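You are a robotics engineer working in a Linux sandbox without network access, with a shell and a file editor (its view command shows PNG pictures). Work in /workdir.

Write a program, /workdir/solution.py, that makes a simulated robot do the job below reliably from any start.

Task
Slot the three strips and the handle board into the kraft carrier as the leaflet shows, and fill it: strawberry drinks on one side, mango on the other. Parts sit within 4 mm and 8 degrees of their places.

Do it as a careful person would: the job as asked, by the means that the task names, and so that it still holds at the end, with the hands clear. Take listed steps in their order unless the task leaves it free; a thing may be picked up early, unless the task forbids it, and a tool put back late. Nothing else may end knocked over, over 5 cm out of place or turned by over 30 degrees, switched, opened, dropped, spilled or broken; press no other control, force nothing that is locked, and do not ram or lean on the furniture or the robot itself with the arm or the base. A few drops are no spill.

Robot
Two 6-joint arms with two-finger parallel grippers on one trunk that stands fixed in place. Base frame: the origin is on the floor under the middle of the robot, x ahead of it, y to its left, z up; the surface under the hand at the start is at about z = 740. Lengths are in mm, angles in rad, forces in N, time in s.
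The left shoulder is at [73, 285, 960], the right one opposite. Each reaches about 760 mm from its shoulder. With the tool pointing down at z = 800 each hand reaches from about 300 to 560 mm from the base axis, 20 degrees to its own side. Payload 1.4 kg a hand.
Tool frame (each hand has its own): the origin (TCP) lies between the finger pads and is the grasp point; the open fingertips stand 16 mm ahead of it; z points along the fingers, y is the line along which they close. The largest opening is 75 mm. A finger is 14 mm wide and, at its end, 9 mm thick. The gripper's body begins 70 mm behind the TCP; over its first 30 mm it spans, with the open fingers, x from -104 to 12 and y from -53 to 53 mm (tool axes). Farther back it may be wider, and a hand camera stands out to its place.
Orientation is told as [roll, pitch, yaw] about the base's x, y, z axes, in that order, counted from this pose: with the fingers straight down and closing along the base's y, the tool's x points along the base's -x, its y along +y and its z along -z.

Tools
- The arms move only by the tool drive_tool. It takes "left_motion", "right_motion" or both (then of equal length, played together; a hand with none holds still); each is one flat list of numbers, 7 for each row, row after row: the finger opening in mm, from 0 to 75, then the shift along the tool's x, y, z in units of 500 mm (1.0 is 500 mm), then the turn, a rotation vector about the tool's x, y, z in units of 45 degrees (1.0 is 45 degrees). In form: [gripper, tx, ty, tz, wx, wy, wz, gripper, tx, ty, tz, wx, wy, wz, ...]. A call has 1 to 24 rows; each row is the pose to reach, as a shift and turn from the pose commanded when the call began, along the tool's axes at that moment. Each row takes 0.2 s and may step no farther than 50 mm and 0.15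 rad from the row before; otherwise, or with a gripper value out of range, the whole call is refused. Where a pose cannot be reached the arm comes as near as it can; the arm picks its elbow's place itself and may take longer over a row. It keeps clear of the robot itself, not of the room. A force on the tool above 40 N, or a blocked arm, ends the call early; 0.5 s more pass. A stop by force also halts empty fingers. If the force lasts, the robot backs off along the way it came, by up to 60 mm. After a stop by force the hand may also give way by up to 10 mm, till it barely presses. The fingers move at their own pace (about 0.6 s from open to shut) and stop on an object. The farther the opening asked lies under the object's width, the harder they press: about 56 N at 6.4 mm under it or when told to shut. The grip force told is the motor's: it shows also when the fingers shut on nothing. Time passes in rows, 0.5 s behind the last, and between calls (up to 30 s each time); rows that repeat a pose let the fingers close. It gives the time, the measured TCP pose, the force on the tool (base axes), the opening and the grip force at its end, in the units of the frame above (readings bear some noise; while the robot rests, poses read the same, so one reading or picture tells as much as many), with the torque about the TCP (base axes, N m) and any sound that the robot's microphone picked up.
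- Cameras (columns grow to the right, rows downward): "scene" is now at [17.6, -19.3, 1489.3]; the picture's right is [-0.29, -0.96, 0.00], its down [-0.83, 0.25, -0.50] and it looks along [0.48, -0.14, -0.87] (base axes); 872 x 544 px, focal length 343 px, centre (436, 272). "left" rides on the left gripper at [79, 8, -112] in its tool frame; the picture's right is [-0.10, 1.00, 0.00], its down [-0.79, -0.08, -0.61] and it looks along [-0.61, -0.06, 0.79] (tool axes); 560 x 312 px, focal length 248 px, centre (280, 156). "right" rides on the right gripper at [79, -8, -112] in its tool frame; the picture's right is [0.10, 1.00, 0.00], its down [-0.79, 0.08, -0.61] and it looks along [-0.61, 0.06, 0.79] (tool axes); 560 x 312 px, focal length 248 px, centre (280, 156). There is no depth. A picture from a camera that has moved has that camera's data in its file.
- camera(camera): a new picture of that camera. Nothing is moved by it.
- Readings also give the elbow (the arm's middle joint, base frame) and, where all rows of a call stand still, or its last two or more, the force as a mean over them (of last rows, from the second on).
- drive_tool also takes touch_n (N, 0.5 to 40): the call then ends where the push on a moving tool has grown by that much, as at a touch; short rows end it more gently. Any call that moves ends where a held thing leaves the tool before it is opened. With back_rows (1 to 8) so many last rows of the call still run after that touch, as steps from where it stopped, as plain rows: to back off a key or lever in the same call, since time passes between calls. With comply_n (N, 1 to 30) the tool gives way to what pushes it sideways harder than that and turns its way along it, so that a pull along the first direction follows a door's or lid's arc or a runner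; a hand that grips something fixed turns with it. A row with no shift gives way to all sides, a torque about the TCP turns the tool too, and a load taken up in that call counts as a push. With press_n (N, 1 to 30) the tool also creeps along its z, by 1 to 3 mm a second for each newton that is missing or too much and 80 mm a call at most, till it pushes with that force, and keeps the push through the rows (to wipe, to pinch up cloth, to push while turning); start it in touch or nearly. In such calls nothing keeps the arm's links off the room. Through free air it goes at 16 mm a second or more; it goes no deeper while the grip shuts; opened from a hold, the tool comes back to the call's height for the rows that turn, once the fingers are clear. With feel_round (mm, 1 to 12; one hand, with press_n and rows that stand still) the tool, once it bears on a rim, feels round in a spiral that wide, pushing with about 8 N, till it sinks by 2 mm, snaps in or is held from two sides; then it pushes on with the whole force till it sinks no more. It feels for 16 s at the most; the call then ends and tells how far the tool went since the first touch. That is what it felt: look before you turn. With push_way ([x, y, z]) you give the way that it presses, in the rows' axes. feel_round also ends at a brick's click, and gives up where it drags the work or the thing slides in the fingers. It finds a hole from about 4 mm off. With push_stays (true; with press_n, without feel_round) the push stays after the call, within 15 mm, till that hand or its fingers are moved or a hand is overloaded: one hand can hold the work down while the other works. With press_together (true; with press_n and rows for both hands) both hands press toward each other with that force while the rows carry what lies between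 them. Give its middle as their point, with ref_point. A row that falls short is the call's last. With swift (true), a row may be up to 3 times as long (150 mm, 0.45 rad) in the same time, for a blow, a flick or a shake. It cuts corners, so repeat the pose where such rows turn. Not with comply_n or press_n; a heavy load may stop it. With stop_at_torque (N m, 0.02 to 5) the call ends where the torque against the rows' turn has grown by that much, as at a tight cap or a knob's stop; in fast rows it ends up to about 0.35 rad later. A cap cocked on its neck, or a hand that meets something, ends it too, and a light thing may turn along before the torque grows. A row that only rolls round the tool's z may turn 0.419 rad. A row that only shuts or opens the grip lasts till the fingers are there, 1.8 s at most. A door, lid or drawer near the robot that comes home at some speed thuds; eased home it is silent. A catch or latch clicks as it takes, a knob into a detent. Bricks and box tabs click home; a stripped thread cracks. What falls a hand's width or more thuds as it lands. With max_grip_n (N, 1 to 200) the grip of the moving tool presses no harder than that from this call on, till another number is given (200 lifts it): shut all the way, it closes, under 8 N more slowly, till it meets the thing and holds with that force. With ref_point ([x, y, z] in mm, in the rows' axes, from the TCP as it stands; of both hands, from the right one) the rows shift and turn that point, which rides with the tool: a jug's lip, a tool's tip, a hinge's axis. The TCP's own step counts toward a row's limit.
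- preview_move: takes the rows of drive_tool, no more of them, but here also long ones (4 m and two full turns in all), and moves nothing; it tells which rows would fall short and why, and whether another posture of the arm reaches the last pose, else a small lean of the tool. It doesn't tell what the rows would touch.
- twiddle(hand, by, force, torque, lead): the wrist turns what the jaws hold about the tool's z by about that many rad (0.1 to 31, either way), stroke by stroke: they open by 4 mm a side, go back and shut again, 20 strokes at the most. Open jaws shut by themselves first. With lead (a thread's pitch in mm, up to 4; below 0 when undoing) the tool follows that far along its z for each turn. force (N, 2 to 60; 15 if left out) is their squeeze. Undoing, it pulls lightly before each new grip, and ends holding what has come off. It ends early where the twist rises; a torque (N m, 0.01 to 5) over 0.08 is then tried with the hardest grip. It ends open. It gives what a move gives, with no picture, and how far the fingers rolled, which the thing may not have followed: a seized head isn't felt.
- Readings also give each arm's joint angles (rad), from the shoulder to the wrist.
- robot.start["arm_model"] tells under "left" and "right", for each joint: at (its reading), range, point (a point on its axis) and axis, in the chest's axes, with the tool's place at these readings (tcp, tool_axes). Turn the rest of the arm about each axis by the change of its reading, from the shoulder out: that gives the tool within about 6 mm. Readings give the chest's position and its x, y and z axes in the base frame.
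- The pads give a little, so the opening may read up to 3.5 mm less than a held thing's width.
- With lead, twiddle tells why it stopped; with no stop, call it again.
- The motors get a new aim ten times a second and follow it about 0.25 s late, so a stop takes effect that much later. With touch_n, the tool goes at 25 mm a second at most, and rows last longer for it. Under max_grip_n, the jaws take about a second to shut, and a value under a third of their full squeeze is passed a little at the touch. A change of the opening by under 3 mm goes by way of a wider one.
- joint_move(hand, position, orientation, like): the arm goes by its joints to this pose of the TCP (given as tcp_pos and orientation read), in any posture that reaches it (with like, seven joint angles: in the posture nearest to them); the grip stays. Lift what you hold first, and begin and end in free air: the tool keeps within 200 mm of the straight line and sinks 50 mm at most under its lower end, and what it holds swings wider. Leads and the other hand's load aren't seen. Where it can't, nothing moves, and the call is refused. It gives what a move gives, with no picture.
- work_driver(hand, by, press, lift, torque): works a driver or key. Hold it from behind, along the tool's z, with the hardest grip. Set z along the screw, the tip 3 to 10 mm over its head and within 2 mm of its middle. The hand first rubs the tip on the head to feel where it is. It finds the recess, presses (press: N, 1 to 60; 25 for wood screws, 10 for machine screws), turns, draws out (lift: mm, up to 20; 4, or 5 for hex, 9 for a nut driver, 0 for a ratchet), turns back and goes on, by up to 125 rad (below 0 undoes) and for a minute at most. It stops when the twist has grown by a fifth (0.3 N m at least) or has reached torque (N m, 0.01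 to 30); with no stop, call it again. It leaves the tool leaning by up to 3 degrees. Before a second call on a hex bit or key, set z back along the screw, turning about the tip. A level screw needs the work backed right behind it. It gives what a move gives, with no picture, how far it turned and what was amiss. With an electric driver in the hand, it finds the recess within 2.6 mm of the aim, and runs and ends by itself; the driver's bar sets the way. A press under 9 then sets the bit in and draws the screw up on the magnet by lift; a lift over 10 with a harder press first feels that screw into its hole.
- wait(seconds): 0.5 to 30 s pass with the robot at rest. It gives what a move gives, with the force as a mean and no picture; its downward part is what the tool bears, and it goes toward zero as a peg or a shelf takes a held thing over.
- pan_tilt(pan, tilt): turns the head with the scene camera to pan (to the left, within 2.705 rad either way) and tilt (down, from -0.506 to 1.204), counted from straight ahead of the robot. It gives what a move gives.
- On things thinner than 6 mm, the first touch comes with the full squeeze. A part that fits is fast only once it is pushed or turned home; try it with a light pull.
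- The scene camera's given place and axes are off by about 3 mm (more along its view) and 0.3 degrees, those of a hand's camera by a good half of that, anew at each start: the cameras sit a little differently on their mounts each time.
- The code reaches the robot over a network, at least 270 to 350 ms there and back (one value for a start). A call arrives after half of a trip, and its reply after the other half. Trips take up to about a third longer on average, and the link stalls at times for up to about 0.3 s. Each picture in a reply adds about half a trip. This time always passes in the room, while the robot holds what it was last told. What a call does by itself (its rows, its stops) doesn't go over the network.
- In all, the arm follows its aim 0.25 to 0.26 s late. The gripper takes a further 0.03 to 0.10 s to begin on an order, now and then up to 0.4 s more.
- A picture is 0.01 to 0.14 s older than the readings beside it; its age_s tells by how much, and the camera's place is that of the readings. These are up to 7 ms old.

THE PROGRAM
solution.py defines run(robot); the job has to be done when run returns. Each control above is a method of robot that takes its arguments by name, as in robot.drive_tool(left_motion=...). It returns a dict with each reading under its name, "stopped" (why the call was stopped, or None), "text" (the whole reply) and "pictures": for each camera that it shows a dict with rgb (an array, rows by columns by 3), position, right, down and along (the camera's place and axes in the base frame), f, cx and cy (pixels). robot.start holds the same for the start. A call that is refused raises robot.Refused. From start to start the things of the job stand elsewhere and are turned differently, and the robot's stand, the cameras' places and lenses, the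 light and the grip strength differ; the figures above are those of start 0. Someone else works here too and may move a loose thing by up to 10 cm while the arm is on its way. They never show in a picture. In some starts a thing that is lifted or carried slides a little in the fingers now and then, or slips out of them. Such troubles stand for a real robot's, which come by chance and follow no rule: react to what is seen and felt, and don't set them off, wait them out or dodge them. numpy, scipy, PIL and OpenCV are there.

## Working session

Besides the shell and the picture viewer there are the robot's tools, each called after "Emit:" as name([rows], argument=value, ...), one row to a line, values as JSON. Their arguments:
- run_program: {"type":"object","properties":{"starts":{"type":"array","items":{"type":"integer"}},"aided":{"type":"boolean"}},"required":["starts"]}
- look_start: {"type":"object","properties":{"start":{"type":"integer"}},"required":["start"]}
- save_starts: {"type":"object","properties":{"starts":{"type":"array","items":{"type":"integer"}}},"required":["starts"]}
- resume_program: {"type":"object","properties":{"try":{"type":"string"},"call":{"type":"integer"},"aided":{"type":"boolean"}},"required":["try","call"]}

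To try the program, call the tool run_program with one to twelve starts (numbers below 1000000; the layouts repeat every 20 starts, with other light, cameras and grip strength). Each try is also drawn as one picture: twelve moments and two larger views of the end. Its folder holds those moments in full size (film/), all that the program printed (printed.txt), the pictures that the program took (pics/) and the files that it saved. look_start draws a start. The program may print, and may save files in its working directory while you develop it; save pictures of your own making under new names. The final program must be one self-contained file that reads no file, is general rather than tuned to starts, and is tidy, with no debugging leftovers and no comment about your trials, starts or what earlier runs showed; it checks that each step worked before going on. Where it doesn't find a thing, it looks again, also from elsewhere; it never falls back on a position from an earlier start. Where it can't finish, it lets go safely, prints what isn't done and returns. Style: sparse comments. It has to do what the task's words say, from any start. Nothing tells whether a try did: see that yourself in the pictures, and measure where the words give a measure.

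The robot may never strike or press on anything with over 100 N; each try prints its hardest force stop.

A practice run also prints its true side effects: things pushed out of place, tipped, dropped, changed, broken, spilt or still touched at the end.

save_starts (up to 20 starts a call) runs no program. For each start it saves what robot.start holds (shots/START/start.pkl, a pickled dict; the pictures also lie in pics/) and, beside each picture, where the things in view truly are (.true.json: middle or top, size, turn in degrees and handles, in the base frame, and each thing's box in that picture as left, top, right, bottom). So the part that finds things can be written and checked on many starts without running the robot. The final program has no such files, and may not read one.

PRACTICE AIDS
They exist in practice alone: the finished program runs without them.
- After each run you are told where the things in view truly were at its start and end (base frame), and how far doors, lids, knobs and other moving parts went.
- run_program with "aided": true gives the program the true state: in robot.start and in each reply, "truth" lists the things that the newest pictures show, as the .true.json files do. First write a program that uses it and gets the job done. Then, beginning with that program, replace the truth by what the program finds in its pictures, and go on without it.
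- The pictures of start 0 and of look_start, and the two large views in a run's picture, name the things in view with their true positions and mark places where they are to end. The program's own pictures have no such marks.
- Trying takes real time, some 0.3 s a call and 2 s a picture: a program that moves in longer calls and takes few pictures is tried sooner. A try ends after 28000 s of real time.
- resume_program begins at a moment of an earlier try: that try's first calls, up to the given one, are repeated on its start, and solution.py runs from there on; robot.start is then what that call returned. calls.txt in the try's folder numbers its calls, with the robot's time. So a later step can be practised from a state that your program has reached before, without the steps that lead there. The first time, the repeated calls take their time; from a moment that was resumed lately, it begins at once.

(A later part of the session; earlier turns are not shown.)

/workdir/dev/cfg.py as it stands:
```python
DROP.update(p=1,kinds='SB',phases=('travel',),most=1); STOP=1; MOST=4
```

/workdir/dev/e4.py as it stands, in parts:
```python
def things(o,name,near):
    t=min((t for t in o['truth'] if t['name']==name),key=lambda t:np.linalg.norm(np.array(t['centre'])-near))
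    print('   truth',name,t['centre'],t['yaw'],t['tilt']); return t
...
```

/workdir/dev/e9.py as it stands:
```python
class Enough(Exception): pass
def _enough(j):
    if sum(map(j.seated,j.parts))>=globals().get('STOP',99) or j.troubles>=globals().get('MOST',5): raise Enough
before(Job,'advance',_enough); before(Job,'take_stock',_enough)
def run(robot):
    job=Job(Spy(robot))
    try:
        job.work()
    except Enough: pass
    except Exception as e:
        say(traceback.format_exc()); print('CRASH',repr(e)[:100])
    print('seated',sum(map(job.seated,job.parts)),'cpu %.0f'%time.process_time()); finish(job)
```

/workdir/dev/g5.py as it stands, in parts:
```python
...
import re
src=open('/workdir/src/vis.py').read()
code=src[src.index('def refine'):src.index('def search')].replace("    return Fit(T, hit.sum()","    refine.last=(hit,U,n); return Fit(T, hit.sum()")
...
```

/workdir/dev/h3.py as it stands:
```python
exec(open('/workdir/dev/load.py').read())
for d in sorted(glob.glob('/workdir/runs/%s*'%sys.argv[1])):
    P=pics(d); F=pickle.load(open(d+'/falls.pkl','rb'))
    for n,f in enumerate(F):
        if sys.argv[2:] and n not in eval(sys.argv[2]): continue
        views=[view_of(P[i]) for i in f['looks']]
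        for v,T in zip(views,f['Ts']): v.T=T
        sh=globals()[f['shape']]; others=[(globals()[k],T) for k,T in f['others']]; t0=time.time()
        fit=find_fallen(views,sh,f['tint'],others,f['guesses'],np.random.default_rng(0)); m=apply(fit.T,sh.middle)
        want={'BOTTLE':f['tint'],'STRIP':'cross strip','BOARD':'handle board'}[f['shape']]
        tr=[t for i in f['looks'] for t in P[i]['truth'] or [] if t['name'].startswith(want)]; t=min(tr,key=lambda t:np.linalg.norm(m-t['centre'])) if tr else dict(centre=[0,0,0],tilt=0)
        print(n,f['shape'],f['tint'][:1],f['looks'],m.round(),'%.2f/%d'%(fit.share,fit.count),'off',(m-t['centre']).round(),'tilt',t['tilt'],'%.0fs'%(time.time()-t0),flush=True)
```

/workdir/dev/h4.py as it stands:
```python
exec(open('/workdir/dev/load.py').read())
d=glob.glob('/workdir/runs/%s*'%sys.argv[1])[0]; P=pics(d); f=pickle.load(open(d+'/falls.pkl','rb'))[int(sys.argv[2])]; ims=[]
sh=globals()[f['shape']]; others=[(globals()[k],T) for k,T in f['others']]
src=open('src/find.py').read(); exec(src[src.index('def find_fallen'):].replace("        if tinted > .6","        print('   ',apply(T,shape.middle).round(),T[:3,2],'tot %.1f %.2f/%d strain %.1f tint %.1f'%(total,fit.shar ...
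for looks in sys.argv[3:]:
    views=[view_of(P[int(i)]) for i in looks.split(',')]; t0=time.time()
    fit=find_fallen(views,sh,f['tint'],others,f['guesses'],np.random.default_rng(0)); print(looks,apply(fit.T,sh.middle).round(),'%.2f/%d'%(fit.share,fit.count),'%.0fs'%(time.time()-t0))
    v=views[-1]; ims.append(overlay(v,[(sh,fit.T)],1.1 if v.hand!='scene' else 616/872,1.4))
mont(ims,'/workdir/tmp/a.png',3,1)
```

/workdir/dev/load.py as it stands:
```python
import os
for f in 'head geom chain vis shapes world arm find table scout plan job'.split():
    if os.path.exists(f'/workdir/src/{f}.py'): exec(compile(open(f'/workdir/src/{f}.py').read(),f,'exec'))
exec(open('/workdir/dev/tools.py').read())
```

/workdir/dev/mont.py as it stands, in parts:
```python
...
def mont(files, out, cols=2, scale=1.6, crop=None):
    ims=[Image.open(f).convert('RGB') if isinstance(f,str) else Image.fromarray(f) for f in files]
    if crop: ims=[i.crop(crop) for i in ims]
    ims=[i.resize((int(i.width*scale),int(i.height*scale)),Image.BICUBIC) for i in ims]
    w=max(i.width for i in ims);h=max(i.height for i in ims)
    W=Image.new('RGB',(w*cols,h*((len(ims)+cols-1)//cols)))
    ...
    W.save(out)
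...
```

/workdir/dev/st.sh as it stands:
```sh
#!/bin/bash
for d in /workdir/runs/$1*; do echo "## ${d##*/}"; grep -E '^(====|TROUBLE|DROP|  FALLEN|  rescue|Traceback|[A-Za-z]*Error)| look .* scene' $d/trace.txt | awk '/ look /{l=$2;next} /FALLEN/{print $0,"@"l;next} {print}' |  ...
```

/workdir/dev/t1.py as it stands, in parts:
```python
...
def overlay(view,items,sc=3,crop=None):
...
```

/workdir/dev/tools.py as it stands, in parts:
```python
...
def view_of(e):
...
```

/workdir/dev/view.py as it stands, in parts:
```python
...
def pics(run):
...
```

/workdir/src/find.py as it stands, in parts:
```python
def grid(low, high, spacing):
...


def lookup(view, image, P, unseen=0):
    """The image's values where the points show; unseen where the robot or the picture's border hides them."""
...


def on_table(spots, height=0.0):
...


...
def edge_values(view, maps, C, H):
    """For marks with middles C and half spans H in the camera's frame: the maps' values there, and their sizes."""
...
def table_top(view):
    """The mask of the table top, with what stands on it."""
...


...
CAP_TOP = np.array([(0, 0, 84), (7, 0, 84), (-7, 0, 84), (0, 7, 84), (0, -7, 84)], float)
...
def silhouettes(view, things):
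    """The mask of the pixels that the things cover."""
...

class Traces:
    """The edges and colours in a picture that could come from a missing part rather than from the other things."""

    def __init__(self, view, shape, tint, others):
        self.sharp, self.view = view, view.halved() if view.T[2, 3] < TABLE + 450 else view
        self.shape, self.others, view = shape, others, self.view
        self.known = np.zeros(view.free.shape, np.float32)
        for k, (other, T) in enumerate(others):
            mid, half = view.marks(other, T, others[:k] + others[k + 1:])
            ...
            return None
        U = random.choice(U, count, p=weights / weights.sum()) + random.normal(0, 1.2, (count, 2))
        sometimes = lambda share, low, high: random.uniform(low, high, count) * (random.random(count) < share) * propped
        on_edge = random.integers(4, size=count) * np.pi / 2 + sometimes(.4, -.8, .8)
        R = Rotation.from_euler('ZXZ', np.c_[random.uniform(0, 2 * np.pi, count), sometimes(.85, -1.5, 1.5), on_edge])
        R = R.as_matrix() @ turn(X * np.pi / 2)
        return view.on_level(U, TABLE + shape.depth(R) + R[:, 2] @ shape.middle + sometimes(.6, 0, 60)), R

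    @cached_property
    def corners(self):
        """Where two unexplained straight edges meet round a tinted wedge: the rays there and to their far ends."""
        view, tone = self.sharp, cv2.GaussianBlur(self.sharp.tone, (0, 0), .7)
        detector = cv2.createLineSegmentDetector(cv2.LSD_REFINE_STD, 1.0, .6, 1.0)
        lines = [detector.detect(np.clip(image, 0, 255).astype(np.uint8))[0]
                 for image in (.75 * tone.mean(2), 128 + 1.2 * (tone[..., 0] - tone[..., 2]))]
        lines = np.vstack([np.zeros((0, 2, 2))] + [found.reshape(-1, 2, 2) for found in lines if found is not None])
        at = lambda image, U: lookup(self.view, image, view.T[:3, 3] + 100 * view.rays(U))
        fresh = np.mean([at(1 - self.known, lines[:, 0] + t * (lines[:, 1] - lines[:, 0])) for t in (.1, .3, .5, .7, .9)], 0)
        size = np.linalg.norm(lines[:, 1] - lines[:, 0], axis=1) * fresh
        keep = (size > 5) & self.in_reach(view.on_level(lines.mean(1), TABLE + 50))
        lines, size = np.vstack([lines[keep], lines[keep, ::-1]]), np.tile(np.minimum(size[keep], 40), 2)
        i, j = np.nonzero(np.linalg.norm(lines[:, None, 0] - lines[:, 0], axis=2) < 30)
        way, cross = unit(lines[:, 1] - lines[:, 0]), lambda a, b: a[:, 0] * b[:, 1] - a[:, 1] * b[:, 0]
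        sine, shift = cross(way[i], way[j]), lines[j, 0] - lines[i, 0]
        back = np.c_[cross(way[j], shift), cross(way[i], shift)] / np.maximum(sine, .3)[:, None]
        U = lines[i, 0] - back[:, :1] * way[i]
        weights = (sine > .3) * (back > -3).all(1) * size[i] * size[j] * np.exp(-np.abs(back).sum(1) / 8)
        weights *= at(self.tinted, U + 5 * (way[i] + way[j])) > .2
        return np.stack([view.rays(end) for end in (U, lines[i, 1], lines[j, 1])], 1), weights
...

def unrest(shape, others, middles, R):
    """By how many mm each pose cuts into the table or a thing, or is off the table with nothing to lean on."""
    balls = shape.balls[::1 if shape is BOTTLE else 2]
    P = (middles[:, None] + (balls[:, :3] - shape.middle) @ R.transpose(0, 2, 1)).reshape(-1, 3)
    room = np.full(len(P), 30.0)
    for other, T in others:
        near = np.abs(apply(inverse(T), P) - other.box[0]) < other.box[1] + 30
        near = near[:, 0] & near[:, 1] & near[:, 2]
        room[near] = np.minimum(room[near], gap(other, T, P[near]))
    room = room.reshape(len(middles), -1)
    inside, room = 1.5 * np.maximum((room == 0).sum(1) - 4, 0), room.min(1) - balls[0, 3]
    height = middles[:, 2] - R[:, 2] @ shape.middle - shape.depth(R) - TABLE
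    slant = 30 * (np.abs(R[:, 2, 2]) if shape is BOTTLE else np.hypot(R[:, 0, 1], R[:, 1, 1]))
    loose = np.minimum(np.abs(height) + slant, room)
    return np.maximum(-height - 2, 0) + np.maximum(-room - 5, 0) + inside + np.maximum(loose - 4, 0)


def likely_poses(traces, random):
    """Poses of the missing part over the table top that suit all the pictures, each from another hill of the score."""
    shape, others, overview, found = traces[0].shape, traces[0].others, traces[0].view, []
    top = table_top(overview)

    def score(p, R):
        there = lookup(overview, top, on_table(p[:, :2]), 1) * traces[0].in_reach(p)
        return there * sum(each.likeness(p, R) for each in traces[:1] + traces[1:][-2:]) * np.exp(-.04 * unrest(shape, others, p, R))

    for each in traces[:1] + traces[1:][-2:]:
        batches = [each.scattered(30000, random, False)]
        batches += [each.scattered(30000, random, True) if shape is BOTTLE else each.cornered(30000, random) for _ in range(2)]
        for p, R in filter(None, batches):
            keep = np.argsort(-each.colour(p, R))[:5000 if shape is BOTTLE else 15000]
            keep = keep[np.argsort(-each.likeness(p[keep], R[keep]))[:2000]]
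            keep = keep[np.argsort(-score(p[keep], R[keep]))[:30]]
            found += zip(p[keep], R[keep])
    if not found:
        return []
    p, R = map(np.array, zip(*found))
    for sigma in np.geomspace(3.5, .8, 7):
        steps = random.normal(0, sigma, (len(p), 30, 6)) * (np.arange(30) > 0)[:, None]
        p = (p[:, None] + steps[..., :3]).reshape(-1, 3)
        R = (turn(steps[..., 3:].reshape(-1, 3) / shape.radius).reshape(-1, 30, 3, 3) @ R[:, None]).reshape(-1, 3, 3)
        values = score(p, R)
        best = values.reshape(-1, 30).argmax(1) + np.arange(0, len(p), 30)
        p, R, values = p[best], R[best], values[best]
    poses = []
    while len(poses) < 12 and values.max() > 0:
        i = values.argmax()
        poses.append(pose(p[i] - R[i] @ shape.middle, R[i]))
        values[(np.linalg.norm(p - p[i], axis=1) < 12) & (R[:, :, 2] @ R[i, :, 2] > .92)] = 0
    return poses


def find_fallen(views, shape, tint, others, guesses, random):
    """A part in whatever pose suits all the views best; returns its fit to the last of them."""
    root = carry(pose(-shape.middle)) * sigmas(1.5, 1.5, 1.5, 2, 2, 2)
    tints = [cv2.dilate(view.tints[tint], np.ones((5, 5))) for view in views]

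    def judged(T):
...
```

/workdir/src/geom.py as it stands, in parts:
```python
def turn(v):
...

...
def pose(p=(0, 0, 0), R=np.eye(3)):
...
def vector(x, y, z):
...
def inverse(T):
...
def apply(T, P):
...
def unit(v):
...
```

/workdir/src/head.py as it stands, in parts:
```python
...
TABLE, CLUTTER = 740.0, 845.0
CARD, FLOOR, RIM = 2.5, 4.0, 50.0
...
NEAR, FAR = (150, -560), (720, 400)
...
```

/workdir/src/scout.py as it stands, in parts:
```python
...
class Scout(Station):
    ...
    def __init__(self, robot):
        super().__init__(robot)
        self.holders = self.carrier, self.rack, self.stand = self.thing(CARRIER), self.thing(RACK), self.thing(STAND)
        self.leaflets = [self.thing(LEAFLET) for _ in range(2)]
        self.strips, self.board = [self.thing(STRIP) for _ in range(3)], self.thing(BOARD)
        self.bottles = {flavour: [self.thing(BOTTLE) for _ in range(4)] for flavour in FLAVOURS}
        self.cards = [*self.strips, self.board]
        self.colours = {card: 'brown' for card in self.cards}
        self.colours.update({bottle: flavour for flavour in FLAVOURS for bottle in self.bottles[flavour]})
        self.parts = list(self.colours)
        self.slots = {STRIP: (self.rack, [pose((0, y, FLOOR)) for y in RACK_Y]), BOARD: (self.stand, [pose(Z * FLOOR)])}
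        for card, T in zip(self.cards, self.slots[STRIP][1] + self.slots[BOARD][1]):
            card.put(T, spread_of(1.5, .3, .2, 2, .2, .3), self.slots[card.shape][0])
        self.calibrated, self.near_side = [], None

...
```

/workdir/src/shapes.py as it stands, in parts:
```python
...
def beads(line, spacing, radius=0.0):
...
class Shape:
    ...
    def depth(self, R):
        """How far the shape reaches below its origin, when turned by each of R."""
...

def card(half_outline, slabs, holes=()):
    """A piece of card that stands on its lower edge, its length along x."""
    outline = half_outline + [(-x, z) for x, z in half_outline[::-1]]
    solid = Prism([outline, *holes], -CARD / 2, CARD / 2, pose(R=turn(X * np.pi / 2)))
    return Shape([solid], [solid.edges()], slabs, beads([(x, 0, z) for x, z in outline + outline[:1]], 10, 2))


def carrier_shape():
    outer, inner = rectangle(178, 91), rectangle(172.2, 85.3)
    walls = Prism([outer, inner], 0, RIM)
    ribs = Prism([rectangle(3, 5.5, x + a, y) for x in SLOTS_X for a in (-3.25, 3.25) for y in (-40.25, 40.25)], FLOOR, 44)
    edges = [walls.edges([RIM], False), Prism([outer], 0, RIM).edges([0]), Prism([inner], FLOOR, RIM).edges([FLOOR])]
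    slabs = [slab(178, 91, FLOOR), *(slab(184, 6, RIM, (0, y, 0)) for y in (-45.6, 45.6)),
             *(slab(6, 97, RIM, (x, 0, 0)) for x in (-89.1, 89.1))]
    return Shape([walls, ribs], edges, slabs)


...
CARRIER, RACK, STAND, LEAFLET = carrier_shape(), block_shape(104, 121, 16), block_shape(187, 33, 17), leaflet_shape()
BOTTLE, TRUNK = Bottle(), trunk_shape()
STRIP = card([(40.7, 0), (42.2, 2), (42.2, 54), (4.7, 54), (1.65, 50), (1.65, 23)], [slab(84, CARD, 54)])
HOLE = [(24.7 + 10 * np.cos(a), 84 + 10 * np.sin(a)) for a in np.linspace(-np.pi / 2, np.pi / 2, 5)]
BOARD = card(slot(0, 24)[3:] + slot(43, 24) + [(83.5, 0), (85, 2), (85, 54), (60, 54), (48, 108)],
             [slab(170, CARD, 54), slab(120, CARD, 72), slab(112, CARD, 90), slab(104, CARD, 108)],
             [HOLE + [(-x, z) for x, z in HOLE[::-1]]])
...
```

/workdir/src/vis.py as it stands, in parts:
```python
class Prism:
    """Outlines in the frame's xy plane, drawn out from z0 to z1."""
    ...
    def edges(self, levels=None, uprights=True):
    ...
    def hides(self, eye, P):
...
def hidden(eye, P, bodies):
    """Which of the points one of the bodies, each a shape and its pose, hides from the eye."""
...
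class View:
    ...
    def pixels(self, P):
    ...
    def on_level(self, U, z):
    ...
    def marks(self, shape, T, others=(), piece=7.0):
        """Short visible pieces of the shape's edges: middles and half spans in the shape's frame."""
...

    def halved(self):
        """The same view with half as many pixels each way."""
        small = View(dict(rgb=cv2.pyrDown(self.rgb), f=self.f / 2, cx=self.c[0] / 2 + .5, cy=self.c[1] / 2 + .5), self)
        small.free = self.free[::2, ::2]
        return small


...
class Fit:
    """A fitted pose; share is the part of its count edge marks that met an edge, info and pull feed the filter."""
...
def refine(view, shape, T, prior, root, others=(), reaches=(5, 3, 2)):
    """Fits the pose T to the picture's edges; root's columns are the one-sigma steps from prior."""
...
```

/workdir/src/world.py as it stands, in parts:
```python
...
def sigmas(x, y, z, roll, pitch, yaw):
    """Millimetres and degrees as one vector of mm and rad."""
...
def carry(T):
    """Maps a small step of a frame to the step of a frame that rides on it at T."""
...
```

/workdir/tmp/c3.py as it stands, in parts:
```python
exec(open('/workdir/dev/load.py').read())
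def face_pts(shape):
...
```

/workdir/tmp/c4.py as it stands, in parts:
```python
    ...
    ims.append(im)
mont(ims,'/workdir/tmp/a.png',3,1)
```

```bash
cd /workdir; python - <<'E'
p='src/vis.py'; s=open(p).read()
a=s.index("    @cached_property\n    def tints"); b=s.index("    def halved")
s=s[:a]+'''    @cached_property
    def tints(self):
        """Maps of how much each pixel looks like a flavour, the table, anything brown, or the pale card of the dividers."""
        r, g, b = np.moveaxis(np.log(cv2.GaussianBlur(self.rgb, (0, 0), .6).astype(np.float32) + 12), 2, 0)
        over = lambda v, low, high: np.clip((v - low) / (high - low), 0, 1)
        table = over(g - r, .03, .12) * over(g - b, -.05, .02)
        warm, red = (v - float(np.median(np.r_[v[table > .8], [usual] * 300])) for v, usual in ((r - b, -.06), (r - g, -.18)))
        return {'strawberry': over(r - g, .4, .65) * over(b - g, -.02, .1),
                'mango': over(r - b, .85, 1.15) * over(g - b, .45, .65),
                'table': table, 'brown': over(r - g, 0, .08) * over(g - b, 0, .1),
                'card': over(warm, .2, .28) * over(warm, .56, .48) * over(red, .22, .27) * over(red, .44, .38)}

'''+s[b:]
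open(p,'w').write(s)

p='src/find.py'; s=open(p).read()
a=s.index("class Traces:"); b=s.index("def unrest")
s=s[:a]+'''def depths(view, things):
    """For each pixel, how far away the nearest of the things is, and whether that is a card."""
    far, card = np.full(view.free.shape, 1e4, np.float32), np.zeros_like(view.free)
    for shape, T in things:
        rows, columns = np.nonzero(silhouettes(view, [(shape, T)]))
        eye, rays = apply(inverse(T), view.T[:3, 3]), view.rays(np.c_[columns, rows]) @ T[:3, :3] + 1e-9
        for box in shape.slabs:
            half = box[3:6] + box[6] * np.array([.8, .8, 0])
            ends = (box[:3] - eye + np.array([[-half], [half]])) / rays
            enter = ends.min(0).max(1)
            hit = enter < np.minimum(ends.max(0).min(1), far[rows, columns])
            far[rows[hit], columns[hit]], card[rows[hit], columns[hit]] = enter[hit], shape in (STRIP, BOARD)
    return far, card


class Traces:
    """The edges and colours in a picture that could come from a missing part rather than from the other things."""

    def __init__(self, view, shape, tint, others):
        self.view = view = view.halved() if view.T[2, 3] < TABLE + 450 else view
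        self.shape, self.others, self.marks = shape, others, outline(shape, shape.middle + Y * 400)
        known = np.zeros(view.free.shape, np.float32)
        for k, (other, T) in enumerate(others):
            mid, half = view.marks(other, T, others[:k] + others[k + 1:])
            ends = view.pixels(apply(T, np.stack([mid - 1.25 * half, mid + 1.25 * half], 1)))
            cv2.polylines(known, list(np.rint(ends).astype(np.int32)), False, 1, 2)
        self.edges = view.slopes * view.free * (1 - .7 * known)
        self.tinted = view.tints[tint] * view.free

    def in_reach(self, P):
        leaflets = [other for other in self.others if other[0] is LEAFLET]
        return ((P[:, :2] > NEAR) & (P[:, :2] < FAR)).all(1) & ~hidden(self.view.T[:3, 3], P, leaflets)

    def scattered(self, count, random, propped):
        """Random middles and turns, flat on the table or propped; each middle is on the ray of a tinted pixel."""
        view, shape, U = self.view, self.shape, np.argwhere(self.tinted > .25)[:, ::-1]
        weights = self.in_reach(view.on_level(U, TABLE + 20)) * self.tinted[U[:, 1], U[:, 0]].astype(float) ** 2
        if not weights.any():
            return None
        U = random.choice(U, count, p=weights / weights.sum()) + random.normal(0, 1.2, (count, 2))
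        sometimes = lambda share, low, high: random.uniform(low, high, count) * (random.random(count) < share) * propped
        on_edge = random.integers(4, size=count) * np.pi / 2 + sometimes(.4, -.8, .8)
        R = Rotation.from_euler('ZXZ', np.c_[random.uniform(0, 2 * np.pi, count), sometimes(.85, -1.6, 1.6), on_edge])
        R = R.as_matrix() @ turn(X * np.pi / 2)
        return view.on_level(U, TABLE + shape.depth(R) + R[:, 2] @ shape.middle + sometimes(.6, 0, 60)), R

    def contour(self, middles, R):
        """How much of the part's outline the picture shows, for each of these poses."""
        view, (mid, half) = self.view, self.marks
        turned = (R.transpose(0, 2, 1) @ view.T[:3, :3]).astype(np.float32)
        C = apply(inverse(view.T), middles).astype(np.float32)[:, None] + (mid - self.shape.middle).astype(np.float32) @ turned
        values, sizes = edge_values(view, self.edges, C, half.astype(np.float32) @ turned)
        return (values * sizes).sum(1)


class BottleTraces(Traces):
    def __init__(self, view, shape, tint, others):
        super().__init__(view, shape, tint, others)
        self.tinted *= 1 - .5 * silhouettes(self.view, [other for other in others if other[0] is BOTTLE])
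        self.pale = (1 - self.view.tints[tint]) * (1 - self.view.tints['table'])

    def facing(self, middles, R):
        """The turns with y toward the camera, and how squarely each shows its side."""
        x = np.cross(unit(self.view.T[:3, 3] - middles), R[:, :, 2])
        return np.stack([unit(x), np.cross(R[:, :, 2], unit(x)), R[:, :, 2]], 2), np.linalg.norm(x, axis=1)

    def colour(self, middles, R):
        R = self.facing(middles, R)[0].transpose(0, 2, 1)
        mean = lambda image, P: lookup(self.view, image, middles[:, None] + (np.array(P) - BOTTLE.middle) @ R).mean(1)
        tinted = mean(self.tinted, [(0, 19, 25), (0, 19, 50), (-13, 13, 38), (13, 13, 38), (0, 11, 82)])
        return tinted * (.3 + mean(self.pale, [(-9, 16, 9), (9, 16, 9), (-7, 15, 64), (7, 15, 64)]))

    def likeness(self, middles, R):
        turned, side = self.facing(middles, R)
        return self.contour(middles, turned) * side * (.2 + self.colour(middles, R))


class CardTraces(Traces):
    def __init__(self, view, shape, tint, others):
        super().__init__(view, shape, tint, others)
        view, self.face = self.view, shape.face - shape.middle
        self.far, cards = depths(view, others)
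        ground = view.on_level(grid((0, 0), view.size - 1, 1), TABLE + 20)
        plain = self.in_reach(ground).reshape(cards.shape) * table_top(view) * (1 - cv2.dilate(cards, np.ones((3, 3))))
        self.evidence = cv2.GaussianBlur(self.tinted * (1.1 + .9 * plain) - view.free, (0, 0), .6).astype(np.float32)
        self.tinted = self.tinted * plain

    def colour(self, middles, R):
        """The card's colour under the visible part of its face, summed over the solid angle that this takes up."""
        P = middles[:, None] + self.face @ R.transpose(0, 2, 1)
        away, U = P - self.view.T[:3, 3], np.rint(self.view.pixels(P))
        distance, I = np.linalg.norm(away, axis=2), np.clip(U, 0, self.view.size - 1).astype(int)
        seen = (I == U).all(2) & (distance < self.far[I[..., 1], I[..., 0]] + 3)
        size = (np.abs(away @ R[:, :, 1:2])[..., 0] / distance + .05) * ((self.view.T[2, 3] - TABLE) / distance) ** 2
        return (self.evidence[I[..., 1], I[..., 0]] * seen * size).mean(1)

    def likeness(self, middles, R):
        return self.colour(middles, R) + self.contour(middles, R) * (self.view.T[2, 3] - TABLE) / self.shape.radius / 4


'''+s[b:]
a=s.index("def likely_poses")
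s=s[:a]+'''def likely_poses(traces, random):
    """Poses of the missing part over the table top that suit the pictures, each from another hill of the score."""
    shape, others, overview, found = traces[0].shape, traces[0].others, traces[0].view, []
    top = table_top(overview)

    def score(p, R):
        there = lookup(overview, top, on_table(p[:, :2]), 1) * traces[0].in_reach(p)
        return there * sum(each.likeness(p, R) for each in traces) * np.exp(-.04 * unrest(shape, others, p, R))

    for each in traces:
        for p, R in filter(None, [each.scattered(30000 if shape is BOTTLE else 8000, random, k > 0) for k in range(3)]):
            keep = np.argsort(-each.colour(p, R))[:len(p) // 6]
            keep = keep[np.argsort(-each.likeness(p[keep], R[keep]))[:2000]]
            keep = keep[np.argsort(-score(p[keep], R[keep]))[:30 if shape is BOTTLE else 12]]
            found += zip(p[keep], R[keep])
    if not found:
        return []
    p, R = map(np.array, zip(*found))
    for sigma in np.geomspace(3.5, .8, 7) if shape is BOTTLE else np.geomspace(6, .8, 14):
        steps = random.normal(0, sigma, (len(p), 30, 6)) * (np.arange(30) > 0)[:, None]
        p = (p[:, None] + steps[..., :3]).reshape(-1, 3)
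        R = (turn(steps[..., 3:].reshape(-1, 3) / shape.radius).reshape(-1, 30, 3, 3) @ R[:, None]).reshape(-1, 3, 3)
        values = score(p, R)
        best = values.reshape(-1, 30).argmax(1) + np.arange(0, len(p), 30)
        p, R, values = p[best], R[best], values[best]
    poses = []
    while len(poses) < 12 and values.max() > 0:
        i = values.argmax()
        poses.append(pose(p[i] - R[i] @ shape.middle, R[i]))
        values[(np.linalg.norm(p - p[i], axis=1) < 12) & (R[:, :, 2] @ R[i, :, 2] > .92)] = 0
    return poses


def find_fallen(views, shape, tint, others, guesses, random):
    """A part in whatever pose suits all the views best; returns its fit to the last of them."""
    root = carry(pose(-shape.middle)) * sigmas(1.5, 1.5, 1.5, 2, 2, 2)
    tints = [cv2.dilate(view.tints[tint], np.ones((5, 5))) for view in views]
    traces = [(BottleTraces if shape is BOTTLE else CardTraces)(view, shape, tint, others) for view in views]

    def judged(T):
        total = 0
        for view in views:
            fit = refine(view, shape, T, T, root, others, (3, 2))
            T, total = fit.T, total + fit.score * (fit.count > 0)
        middle, R = apply(T, [shape.middle]), T[None, :3, :3]
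        if shape is BOTTLE:
            spot = apply(T, CAP_TOP) if T[2, 2] > .9 else middle
            tinted = max(lookup(view, image, spot).mean() for view, image in zip(views, tints)) >= .6
        else:
            colour = sum(each.colour(middle, R)[0] for each in traces)
            tinted, total = colour > 0, total + 60 * colour
        strain = unrest(shape, others, middle, R)[0]
        if not tinted or strain > (9 if len(views) > 1 else 20):
            return -1e3, Fit(T)
        return total - strain - .12 * (T[2, 3] - shape.depth(R)[0] - TABLE), fit

    poses = [*guesses, *likely_poses(traces[:1] + traces[1:][-2:], random)]
    results = sorted(map(judged, poses), key=lambda result: -result[0])[:3]
    reverse = pose(shape.middle, turn(Y * np.pi)) @ pose(-shape.middle)
    results += [judged(T) for _, fit in results for T in (fit.T, fit.T @ reverse)]
    return max(results, key=lambda result: result[0], default=(0, Fit(np.eye(4))))[1]
'''
open(p,'w').write(s)

p='src/shapes.py'; s=open(p).read()
a=s.index("def card("); b=s.index("def carrier_shape")
s=s[:a]+'''class Card(Shape):
    """A piece of card that stands on its lower edge, its length along x; face holds points spread over it."""

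    def __init__(self, half_outline, slabs, holes=()):
        outline = half_outline + [(-x, z) for x, z in half_outline[::-1]]
        solid = Prism([outline, *holes], -CARD / 2, CARD / 2, pose(R=turn(X * np.pi / 2)))
        super().__init__([solid], [solid.edges()], slabs, beads([(x, 0, z) for x, z in outline + outline[:1]], 10, 2))
        x, z = np.meshgrid(np.linspace(-.92, .92, 8) * self.box[1][0], np.linspace(.07, 1.93, 6) * self.box[1][2])
        points = vector(x.ravel(), 0, z.ravel())
        self.face = points[solid.hides(Y * 1e4, points - 5 * Y)]


'''+s[b:]
s=s.replace("STRIP = card(","STRIP = Card(").replace("BOARD = card(","BOARD = Card(")
open(p,'w').write(s)
p='src/scout.py'; s=open(p).read()
s=s.replace("{card: 'brown' for card","{card: 'card' for card")
open(p,'w').write(s)
for f in ('dev/h3.py','dev/h4.py'):
    s=open(f).read().replace("find_fallen(views,sh,f['tint'],","find_fallen(views,sh,f['tint'].replace('brown','card'),"); open(f,'w').write(s)
E
sed -i "s/^src=open.*$//" dev/h4.py; python dev/h3.py 027
```

```text
0 STRIP b [6] [311.  31. 786.] 0.62/17 off [-11.  -1. -10.] tilt 32 6s
1 STRIP b [6, 7] [352.  30. 790.] 0.53/39 off [30. -2. -6.] tilt 32 5s
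2 STRIP b [6, 7, 8] [330.  26. 800.] 0.22/73 off [ 8. -6.  4.] tilt 32 8s
3 STRIP b [6, 7, 8, 9] [337.  27. 788.] 0.13/39 off [15. -5. -8.] tilt 32 10s
4 STRIP b [10] [328.  27. 805.] 0.64/19 off [ 6. -5.  9.] tilt 32 4s
5 STRIP b [10, 13] [333.  31. 787.] 0.51/5 off [11. -1. -9.] tilt 32 5s
6 STRIP b [10, 13, 14] [332.  30. 792.] 0.24/49 off [10. -2. -4.] tilt 32 8s
7 STRIP b [10, 13, 14, 15] [264. 137. 771.] 0.00/0 off [-51.   2.   0.] tilt 0 8s
8 STRIP b [10, 13, 14, 15, 16] [264. 137. 771.] 0.00/0 off [-51.   2.   0.] tilt 0 9s
9 STRIP b [10, 13, 14, 15, 16, 17] [264. 138. 772.] 0.00/0 off [-51.   3.   1.] tilt 0 8s
10 STRIP b [10, 13, 14, 15, 16, 17, 18] [333.  32. 786.] 0.31/45 off [ 11.   0. -10.] tilt 32 8s
```

```bash
cd /workdir; cat > dev/h5.py <<'E'
exec(open('/workdir/dev/load.py').read())
d=glob.glob('/workdir/runs/%s*'%sys.argv[1])[0]; P=pics(d); f=pickle.load(open(d+'/falls.pkl','rb'))[int(sys.argv[2])]; ims=[]
sh=globals()[f['shape']]; others=[(globals()[k],T) for k,T in f['others']]
views=[view_of(P[i]) for i in f['looks']]
for v,T in zip(views,f['Ts']): v.T=T
tr=[CardTraces(v,sh,'card',others) for v in views]
poses=likely_poses(tr[:1]+tr[1:][-2:],np.random.default_rng(0))
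for T in poses[:8]:
    m,R=apply(T,[sh.middle]),T[None,:3,:3]
    print(m[0].round(),T[:3,2],'col',np.array([t.colour(m,R)[0] for t in tr]),'edge',np.array([t.likeness(m,R)[0]-t.colour(m,R)[0] for t in tr]),'unrest %.1f'%unrest(sh,others,m,R)[0])
fit=find_fallen(views,sh,'card',others,f['guesses'],np.random.default_rng(0)); print(apply(fit.T,sh.middle),fit.T[:3,2],fit.share,fit.count)
for v,t in list(zip(views,tr))[-3:]:
    a=overlay(v,[(sh,poses[0])],1,1.2); b=overlay(v,[(sh,fit.T)],1,1.2); e=cv2.resize(np.clip(128+120*t.evidence,0,255).astype(np.uint8),tuple(v.size),interpolation=cv2.INTER_NEAREST)[...,None].repeat(3,2)
    if v.hand=='scene':
        c=v.pixels(apply(poses[0],sh.middle)).astype(int); a,b,e=[cv2.resize(x[max(c[1]-52,0):c[1]+52,max(c[0]-93,0):c[0]+93],(560,312),interpolation=cv2.INTER_CUBIC) for x in (a,b,e)]
    ims+=[a,b,e]
mont(ims,'/workdir/tmp/a.png',3,1)
E
python dev/h5.py 027 2
```

```text
[333.  27. 787.] [ 0.89 -0.14  0.42] col [0.04 0.02 0.26] edge [87.39 23.76 13.94] unrest 0.0
[352.  26. 793.] [-0.79  0.13 -0.6 ] col [0.02 0.02 0.14] edge [78.24 26.7  19.58] unrest 0.0
[341.  29. 781.] [ 0.44 -0.18  0.88] col [0.03 0.05 0.21] edge [86.62 20.94  7.83] unrest 0.0
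[355.  26. 789.] [-0.98  0.09 -0.18] col [0.01 0.03 0.09] edge [77.32 26.83  9.  ] unrest 0.0
[255. 158. 783.] [ 0.13 -0.97 -0.19] col [-0.04 -0.08  0.  ] edge [76.79 36.3   0.  ] unrest 0.0
[337.  28. 788.] [ 0.99 -0.1  -0.09] col [0.04 0.04 0.2 ] edge [82.75 19.59 10.14] unrest 0.0
[329.  26. 800.] [ 0.98 -0.18  0.07] col [0.04 0.03 0.29] edge [86.84 17.74  6.08] unrest 0.0
[327.  26. 815.] [ 0.44 -0.13  0.89] col [0.03 0.04 0.22] edge [85.84 18.51  0.76] unrest 0.0
[329.9   25.75 799.66] [ 0.99 -0.14  0.07] 0.2224156154670802 73
```

```bash
cd /workdir; sed -i 's|self.contour(middles, R) \* (self.view.T\[2, 3\] - TABLE) / self.shape.radius / 4|.25 * self.contour(middles, R) / self.shape.radius|' src/find.py; python dev/h5.py 027 2
```

```text
[316.  31. 800.] [ 0.49 -0.06 -0.87] col [0.1  0.18 0.54] edge [0.04 0.06 0.09] unrest 0.0
[317.  32. 796.] [-0.42  0.05  0.9 ] col [0.08 0.18 0.52] edge [0.03 0.06 0.13] unrest 0.0
[325.  30. 804.] [-0.5   0.1   0.86] col [0.08 0.15 0.48] edge [0.02 0.03 0.04] unrest 0.0
[333.  29. 788.] [ 0.85 -0.18  0.49] col [0.09 0.12 0.32] edge [0.1  0.09 0.06] unrest 0.0
[325.  30. 799.] [ 0.89 -0.14  0.44] col [0.09 0.13 0.39] edge [ 0.07  0.09 -0.  ] unrest 0.0
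[328.  30. 796.] [ 0.42 -0.06  0.9 ] col [0.08 0.15 0.36] edge [0.07 0.09 0.01] unrest 0.0
[317.  31. 795.] [-0.71  0.26 -0.65] col [0.09 0.14 0.36] edge [0.07 0.06 0.04] unrest 0.0
[311.  32. 792.] [-0.87  0.19  0.46] col [0.1  0.13 0.36] edge [0.07 0.06 0.03] unrest 0.0
[318.99  33.63 795.78] [-0.52  0.06  0.85] 0.7688196593406151 87
```

View /workdir/tmp/a.png

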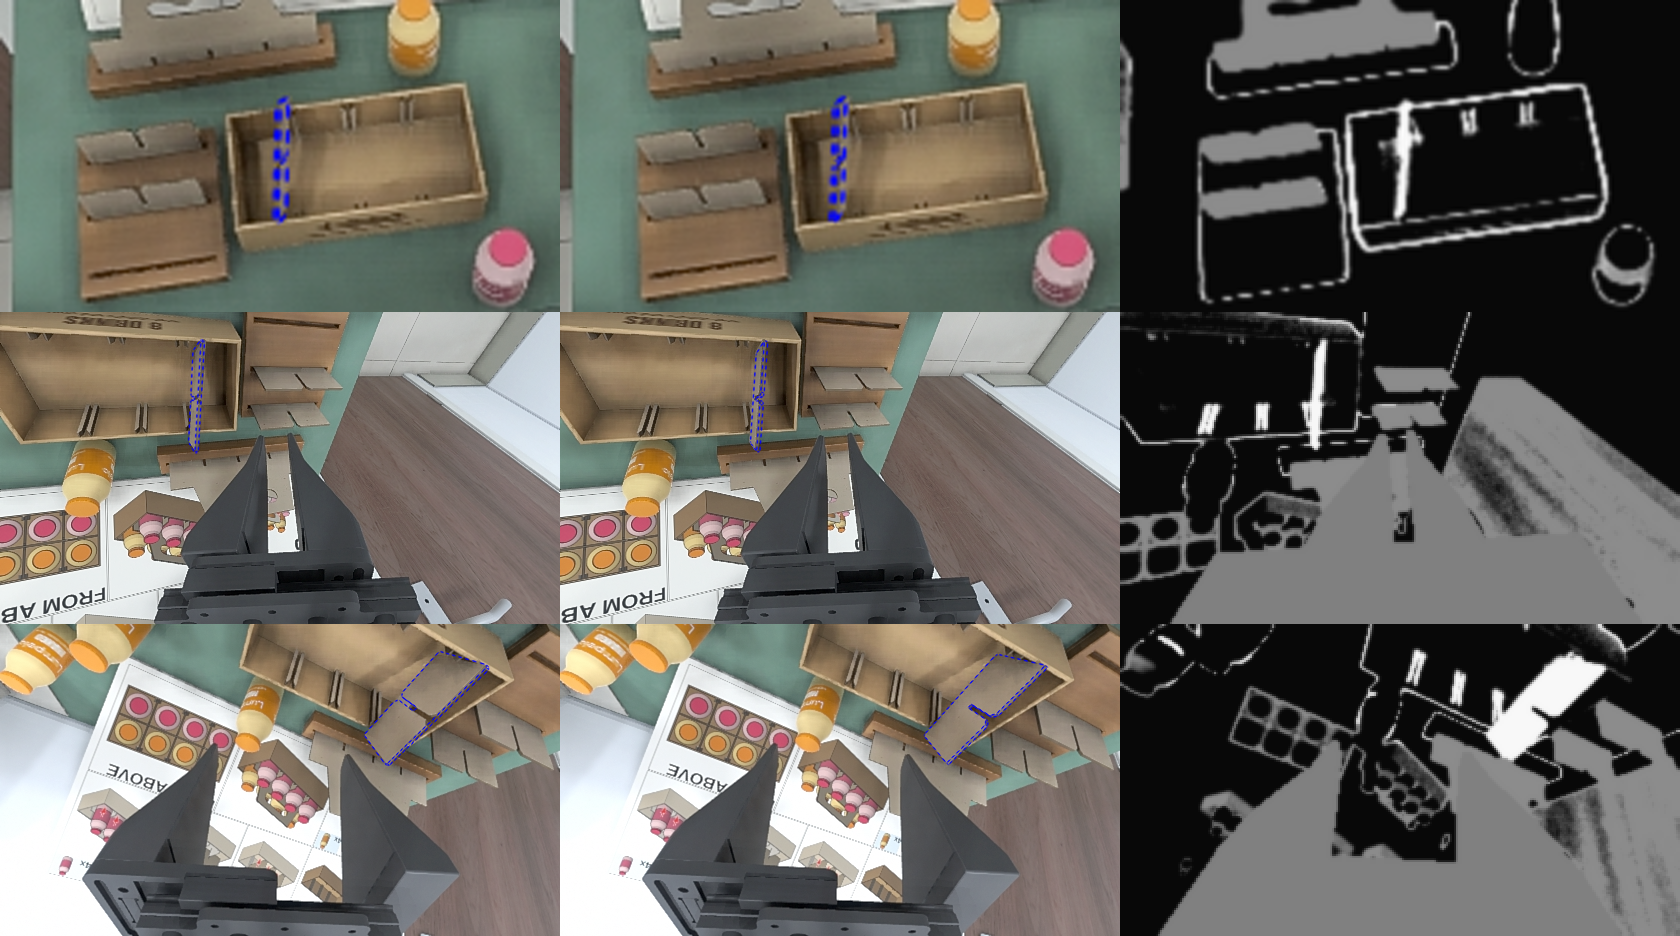

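```bash
cd /workdir; python dev/h3.py 027; python dev/h3.py 025 'range(0,40,3)'
```

```text
0 STRIP b [6] [320.  32. 788.] 0.69/19 off [-2. -0. -8.] tilt 32 4s
1 STRIP b [6, 7] [322.  33. 787.] 0.71/48 off [-0.  1. -9.] tilt 32 6s
2 STRIP b [6, 7, 8] [319.  34. 796.] 0.77/87 off [-3.  2. -0.] tilt 32 8s
3 STRIP b [6, 7, 8, 9] [319.  33. 796.] 0.55/29 off [-3.  1.  0.] tilt 32 10s
4 STRIP b [10] [339.  29. 789.] 0.61/19 off [17. -3. -7.] tilt 32 4s
5 STRIP b [10, 13] [318.  33. 795.] 0.79/16 off [-4.  1. -1.] tilt 32 6s
6 STRIP b [10, 13, 14] [318.  36. 796.] 0.70/74 off [-4.  4. -0.] tilt 32 8s
7 STRIP b [10, 13, 14, 15] [317.  36. 796.] 0.51/69 off [-5.  4.  0.] tilt 32 9s
8 STRIP b [10, 13, 14, 15, 16] [314.  37. 794.] 0.63/44 off [-8.  5. -2.] tilt 32 12s
9 STRIP b [10, 13, 14, 15, 16, 17] [317.  37. 796.] 0.81/69 off [-5.  5.  0.] tilt 32 13s
10 STRIP b [10, 13, 14, 15, 16, 17, 18] [316.  38. 796.] 0.75/45 off [-6.  6. -0.] tilt 32 10s
0 STRIP b [6] [331.  30. 785.] 0.57/20 off [  8.  -2. -11.] tilt 34 3s
3 STRIP b [6, 7, 8, 9] [318.  34. 796.] 0.67/56 off [-5.  2. -0.] tilt 34 9s
6 STRIP b [12, 15] [318.  34. 794.] 0.74/88 off [-5.  2. -2.] tilt 34 6s
9 STRIP b [12, 15, 16, 17, 18] [318.  35. 795.] 0.68/93 off [-5.  3. -1.] tilt 34 9s
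12 STRIP b [20, 21, 22] [316.  35. 796.] 0.83/53 off [-7.  3. -0.] tilt 34 8s
```

```bash
cd /workdir; sed -i 's|        self.tinted = self.tinted \* plain|        self.tinted = cv2.blur(self.tinted * plain, (5, 5))|' src/find.py; sed -i 's/MOST=4/MOST=3/' dev/cfg.py; python dev/h3.py 027 'range(0,7)'; ./mk.sh dev/harness.py dev/drop.py dev/cfg.py dev/e9.py
```

```text
0 STRIP b [6] [320.  32. 790.] 0.69/19 off [-2. -0. -6.] tilt 32 5s
1 STRIP b [6, 7] [310.  31. 796.] 0.44/55 off [-12.  -1.   0.] tilt 32 6s
2 STRIP b [6, 7, 8] [319.  33. 796.] 0.76/87 off [-3.  1.  0.] tilt 32 8s
3 STRIP b [6, 7, 8, 9] [317.  33. 798.] 0.55/29 off [-5.  1.  2.] tilt 32 10s
4 STRIP b [10] [319.  33. 790.] 0.56/21 off [-3.  1. -6.] tilt 32 4s
5 STRIP b [10, 13] [318.  33. 795.] 0.78/16 off [-4.  1. -1.] tilt 32 5s
6 STRIP b [10, 13, 14] [318.  36. 796.] 0.71/75 off [-4.  4.  0.] tilt 32 8s
```

Emit:
run_program(starts=[27], aided=true)

```text
start 27: the program ran to its end; ended at 131 s after 41 calls; force stops 0; side effects: none; picture: runs/028_start27/film.png
truly, at the start (base frame, mm): kraft drinks carrier middle [320.0, -19.0, 765.0], turned -91.0 degrees; cross strip middle [270.0, 135.0, 771.0], turned -90.0 degrees; cross strip middle [315.0, 135.0, 771.0], turned -90.0 degrees; cross strip middle [360.0, 135.0, 771.0], turned -90.0 degrees; handle board middle [437.0, 80.0, 798.0], turned -90.0 degrees; strawberry drink middle [223.0, -109.0, 782.0], turned -74.0 degrees; strawberry drink middle [316.0, -300.0, 782.0], turned -25.0 degrees; strawberry drink middle [245.0, -193.0, 782.0], turned 112.0 degrees; strawberry drink middle [384.0, -352.0, 782.0], turned -175.0 degrees; mango drink middle [417.0, -78.0, 782.0], turned -116.0 degrees; mango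 drink middle [469.0, -308.0, 782.0], turned -31.0 degrees; mango drink middle [325.0, -214.0, 782.0], turned -76.0 degrees; mango drink middle [387.0, -215.0, 782.0], turned -177.0 degrees; double-sided tape roll middle [295.0, -425.0, 752.0], turned -90.0 degrees; narrow hub middle [415.0, -450.0, 793.0], turned -90.0 degrees; leaflet middle [565.0, -37.0, 873.0], turned -93.0 degrees
truly, at the end (base frame, mm): kraft drinks carrier middle [320.0, -19.0, 765.0], turned -91.0 degrees; cross strip middle [292.0, 128.0, 766.0], turned -90.0 degrees; cross strip middle [318.0, 135.0, 771.0], turned -90.0 degrees; cross strip middle [360.0, 135.0, 771.0], turned -90.0 degrees; handle board middle [437.0, 80.0, 798.0], turned -90.0 degrees; strawberry drink middle [223.0, -109.0, 782.0], turned -74.0 degrees; strawberry drink middle [316.0, -300.0, 782.0], turned -25.0 degrees; strawberry drink middle [245.0, -193.0, 782.0], turned 112.0 degrees; strawberry drink middle [384.0, -352.0, 782.0], turned -175.0 degrees; mango drink middle [417.0, -78.0, 782.0], turned -116.0 degrees; mango drink middle [469.0, -308.0, 782.0], turned -31.0 degrees; mango drink middle [325.0, -214.0, 782.0], turned -76.0 degrees; mango drink middle [387.0, -215.0, 782.0], turned -177.0 degrees; double-sided tape roll middle [295.0, -425.0, 752.0], turned -90.0 degrees; narrow hub middle [415.0, -450.0, 793.0], turned -90.0 degrees; tape dispenser middle [324.0, -590.0, 785.0], turned -90.0 degrees
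Looking again: a part slipped out of the fingers
call 23 stopped: stopped in row 1 (left hand): the held thing left the tool; the commanded pose is now the measured one
Looking again: the next part is not to be seen, or out of reach
Looking again: the next part is not to be seen, or out of reach
seated 0 cpu 40
```

```bash
cd /workdir; dev/st.sh 028; sed -n '55,140p' runs/028*/trace.txt | cut -c1-150 | grep -v '^     [sm][0-9]'; python dev/h5.py 028 1
```

```text
## 028_start27
 FALLEN STRIP card 1 [285.8 126.3 772.9] axis [1. 0. 0.2] 0.93/28 truth off 9 cpu 3 @5
 FALLEN STRIP card 2 [289. 128.9 764.7] axis [1. 0. 0.3] 0.69/68 truth off 3 cpu 5 @5
 rescue -99.0 None False
 rescue -99.0 None False

     strip0 ok 0.63/62 0.63/62 [0.93 -1.09 -0.04 | -0.1 -0.0 -0.1]
     strip1 ok 0.75/64 [0.45 -0.14 -0.07 | -0.1 -0.0 0.0]
     strip2 ok 0.82/76 [0.25 0.02 -0.07 | -0.1 0.0 0.1]
     rack ok 0.71/230 0.71/230 [0.06 0.10 -0.10 | 0.1 0.0 0.0]
     board ok 0.76/78 [-0.12 -0.13 0.06 | 0.1 0.0 -0.0]
     stand ok 0.79/145 [0.02 0.11 0.04 | 0.1 -0.0 -0.0]
  slide left [266.  124.3 795. ] err [-1.1  1.4 -0.6] 0.2° F [-0.8, 1.0, 0.7] w 21.8
  slide left [266.  124.3 795. ] err [ 2.  -0.4 -0.7] 0.2° F [0.1, 0.6, 0.7] w 21.8
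  slide left [266.  124.3 795. ] err [ 0.8 -0.6 -0.6] 0.1° F [0.4, -0.6, 0.1] w 21.8
  jaws left 0 -> 0.7
  slide left [265.8 124.5 869.4] err [-1.   0.2 -1.2] 0.3° F [-0.6, 0.0, -0.9] w 0.2
   !! 23 stopped in row 1 (left hand): the held thing left the tool; the commanded pose is now the measured one []
  jaws left 0.0 -> 0.2
  jaws left 14.5 -> 14.1
  slide left [264.8 124.8 937.8] err [-0.8  0.6 -0.5] 0.1° F [0.2, 0.3, -0.9] w 14.1
  jaws right 75.0 -> 75.1
 travel left [235. 410. 985.] yaw 23 tilt 6 miss 2.6
 look 5 scene call 28
     carrier ok 0.76/99 [0.11 0.01 -0.09 | -0.0 0.0 -0.0]
     rack ok 0.65/78 [0.24 0.01 -0.09 | 0.0 -0.0 -0.1]
     stand ok 0.78/78 [1.47 -0.21 0.04 | 0.0 -0.0 0.2]
  FALLEN STRIP card 1 [285.8 126.3 772.9] axis [1.  0.  0.2] 0.93/28 truth off 9 cpu 3
 travel left [402.2  97.6 917.5] yaw -94 tilt -1 miss 3.7
 look 6 left call 30
     locate ok 0.66/433 [-0.59 0.74 0.36 | -0.2 0.0 0.0]
     carrier ok 0.88/99 [-2.62 0.12 -1.11 | -0.1 0.2 -0.2]
     strip1 FAIL 0.21/44 
     strip2 ok 0.68/37 [-0.59 0.38 0.03 | 0.1 -0.0 -0.0]
     rack FAIL 0.51/134 
     board ok 0.84/88 [-1.27 0.48 0.36 | 0.0 -0.1 -0.1]
     stand ok 0.78/134 [-0.03 0.10 0.19 | 0.1 -0.1 -0.0]
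  FALLEN STRIP card 2 [289.  128.9 764.7] axis [1.  0.  0.3] 0.69/68 truth off 3 cpu 5
     strip0 ok 0.69/69 0.68/69 [0.00 -0.02 0.06 | 0.2 -0.0 0.0]
  rescue -99.0 None False
  jaws left 14.5 -> 14.1
  jaws right 75.0 -> 75.1
 travel left [235. 410. 985.] yaw 23 tilt 6 miss 1.7
 look 7 scene call 35
     carrier ok 0.80/100 [-0.08 -0.26 -0.23 | -0.0 0.0 -0.0]
     rack ok 0.65/75 [-0.02 -0.41 -0.15 | 0.0 -0.0 0.1]
     stand ok 0.77/79 [1.10 -0.18 -0.06 | -0.0 -0.0 0.1]
     strip0 ok 0.91/24 [0.45 -0.27 -1.44 | 0.2 0.1 -0.0]
 travel right [284.7  27.2 910.4] yaw 6 tilt -3 miss 4.9
 look 8 right call 37
     fingers ok 0.88/68 [0.03 0.00 -0.02 | -0.0 0.0 0.0]
     locate ok 0.70/568 [-1.11 1.08 -0.27 | -0.2 0.1 -0.0]
     carrier ok 0.81/227 0.80/230 [-1.34 -0.37 -0.49 | -0.2 0.1 0.2]
     strip1 FAIL 0.26/34 
     strip2 ok 0.73/21 [0.43 0.20 -0.24 | -0.0 -0.1 -0.2]
     rack FAIL 0.51/104 
     board ok 0.75/80 [-0.86 -0.37 -0.08 | 0.0 -0.0 0.2]
     stand ok 0.80/111 [-0.05 0.20 -0.04 | 0.1 -0.0 -0.0]
     strip0 none 0.65/44 
 travel right [ 235. -410.  985.] yaw -23 tilt 6 miss 1.5
 travel left [251.8 -88.4 894.1] yaw -4 tilt 19 miss 2.9
 look 9 left call 41
     locate ok 0.78/879 [0.58 -0.26 -0.21 | 0.1 0.1 0.1]
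     carrier ok 0.79/248 0.79/247 [0.28 0.30 -0.64 | 0.1 0.1 0.2]
     board ok 0.74/104 [0.01 -0.34 0.36 | 0.1 0.1 0.1]
     stand ok 0.76/141 [0.11 -0.18 0.16 | 0.0 -0.0 -0.0]
  rescue -99.0 None False
left offset [-32.2  31.1 -29.7  76.2  12.5   5.7] lash 0.8 friction [ 7.9  9.7 11.2 12.   8.7  9.8]
right offset [ 26.2 -19.6  32.  -38.2  20.7   1.4] lash -0.4 friction [11.6 10.1  9.7 10.4  9.4 10.5]
[288. 128. 768.] [ 0.97 -0.    0.25] col [0.66 0.41] edge [0.23 0.15] unrest 0.0
[285. 126. 768.] [ 0.98  0.02 -0.2 ] col [0.68 0.38] edge [0.16 0.15] unrest 0.0
[288. 128. 766.] [-0.99 -0.02 -0.15] col [0.65 0.43] edge [0.17 0.08] unrest 0.0
[284. 124. 780.] [0.96 0.02 0.26] col [0.69 0.41] edge [0.22 0.01] unrest 0.0
[286. 126. 774.] [-0.83  0.02 -0.55] col [0.68 0.32] edge [0.15 0.07] unrest 0.0
[289. 126. 779.] [-0.99  0.09  0.13] col [0.54 0.46] edge [0.08 0.05] unrest 0.0
[297. 126. 769.] [ 0.99 -0.07 -0.14] col [0.51 0.34] edge [0.1 0.1] unrest 0.0
[304. 129. 764.] [-1.   -0.02 -0.04] col [0.51 0.29] edge [0.14 0.09] unrest 0.0
[289.05 128.89 764.94] [0.96 0.   0.26] 0.6954799601213933 68
```

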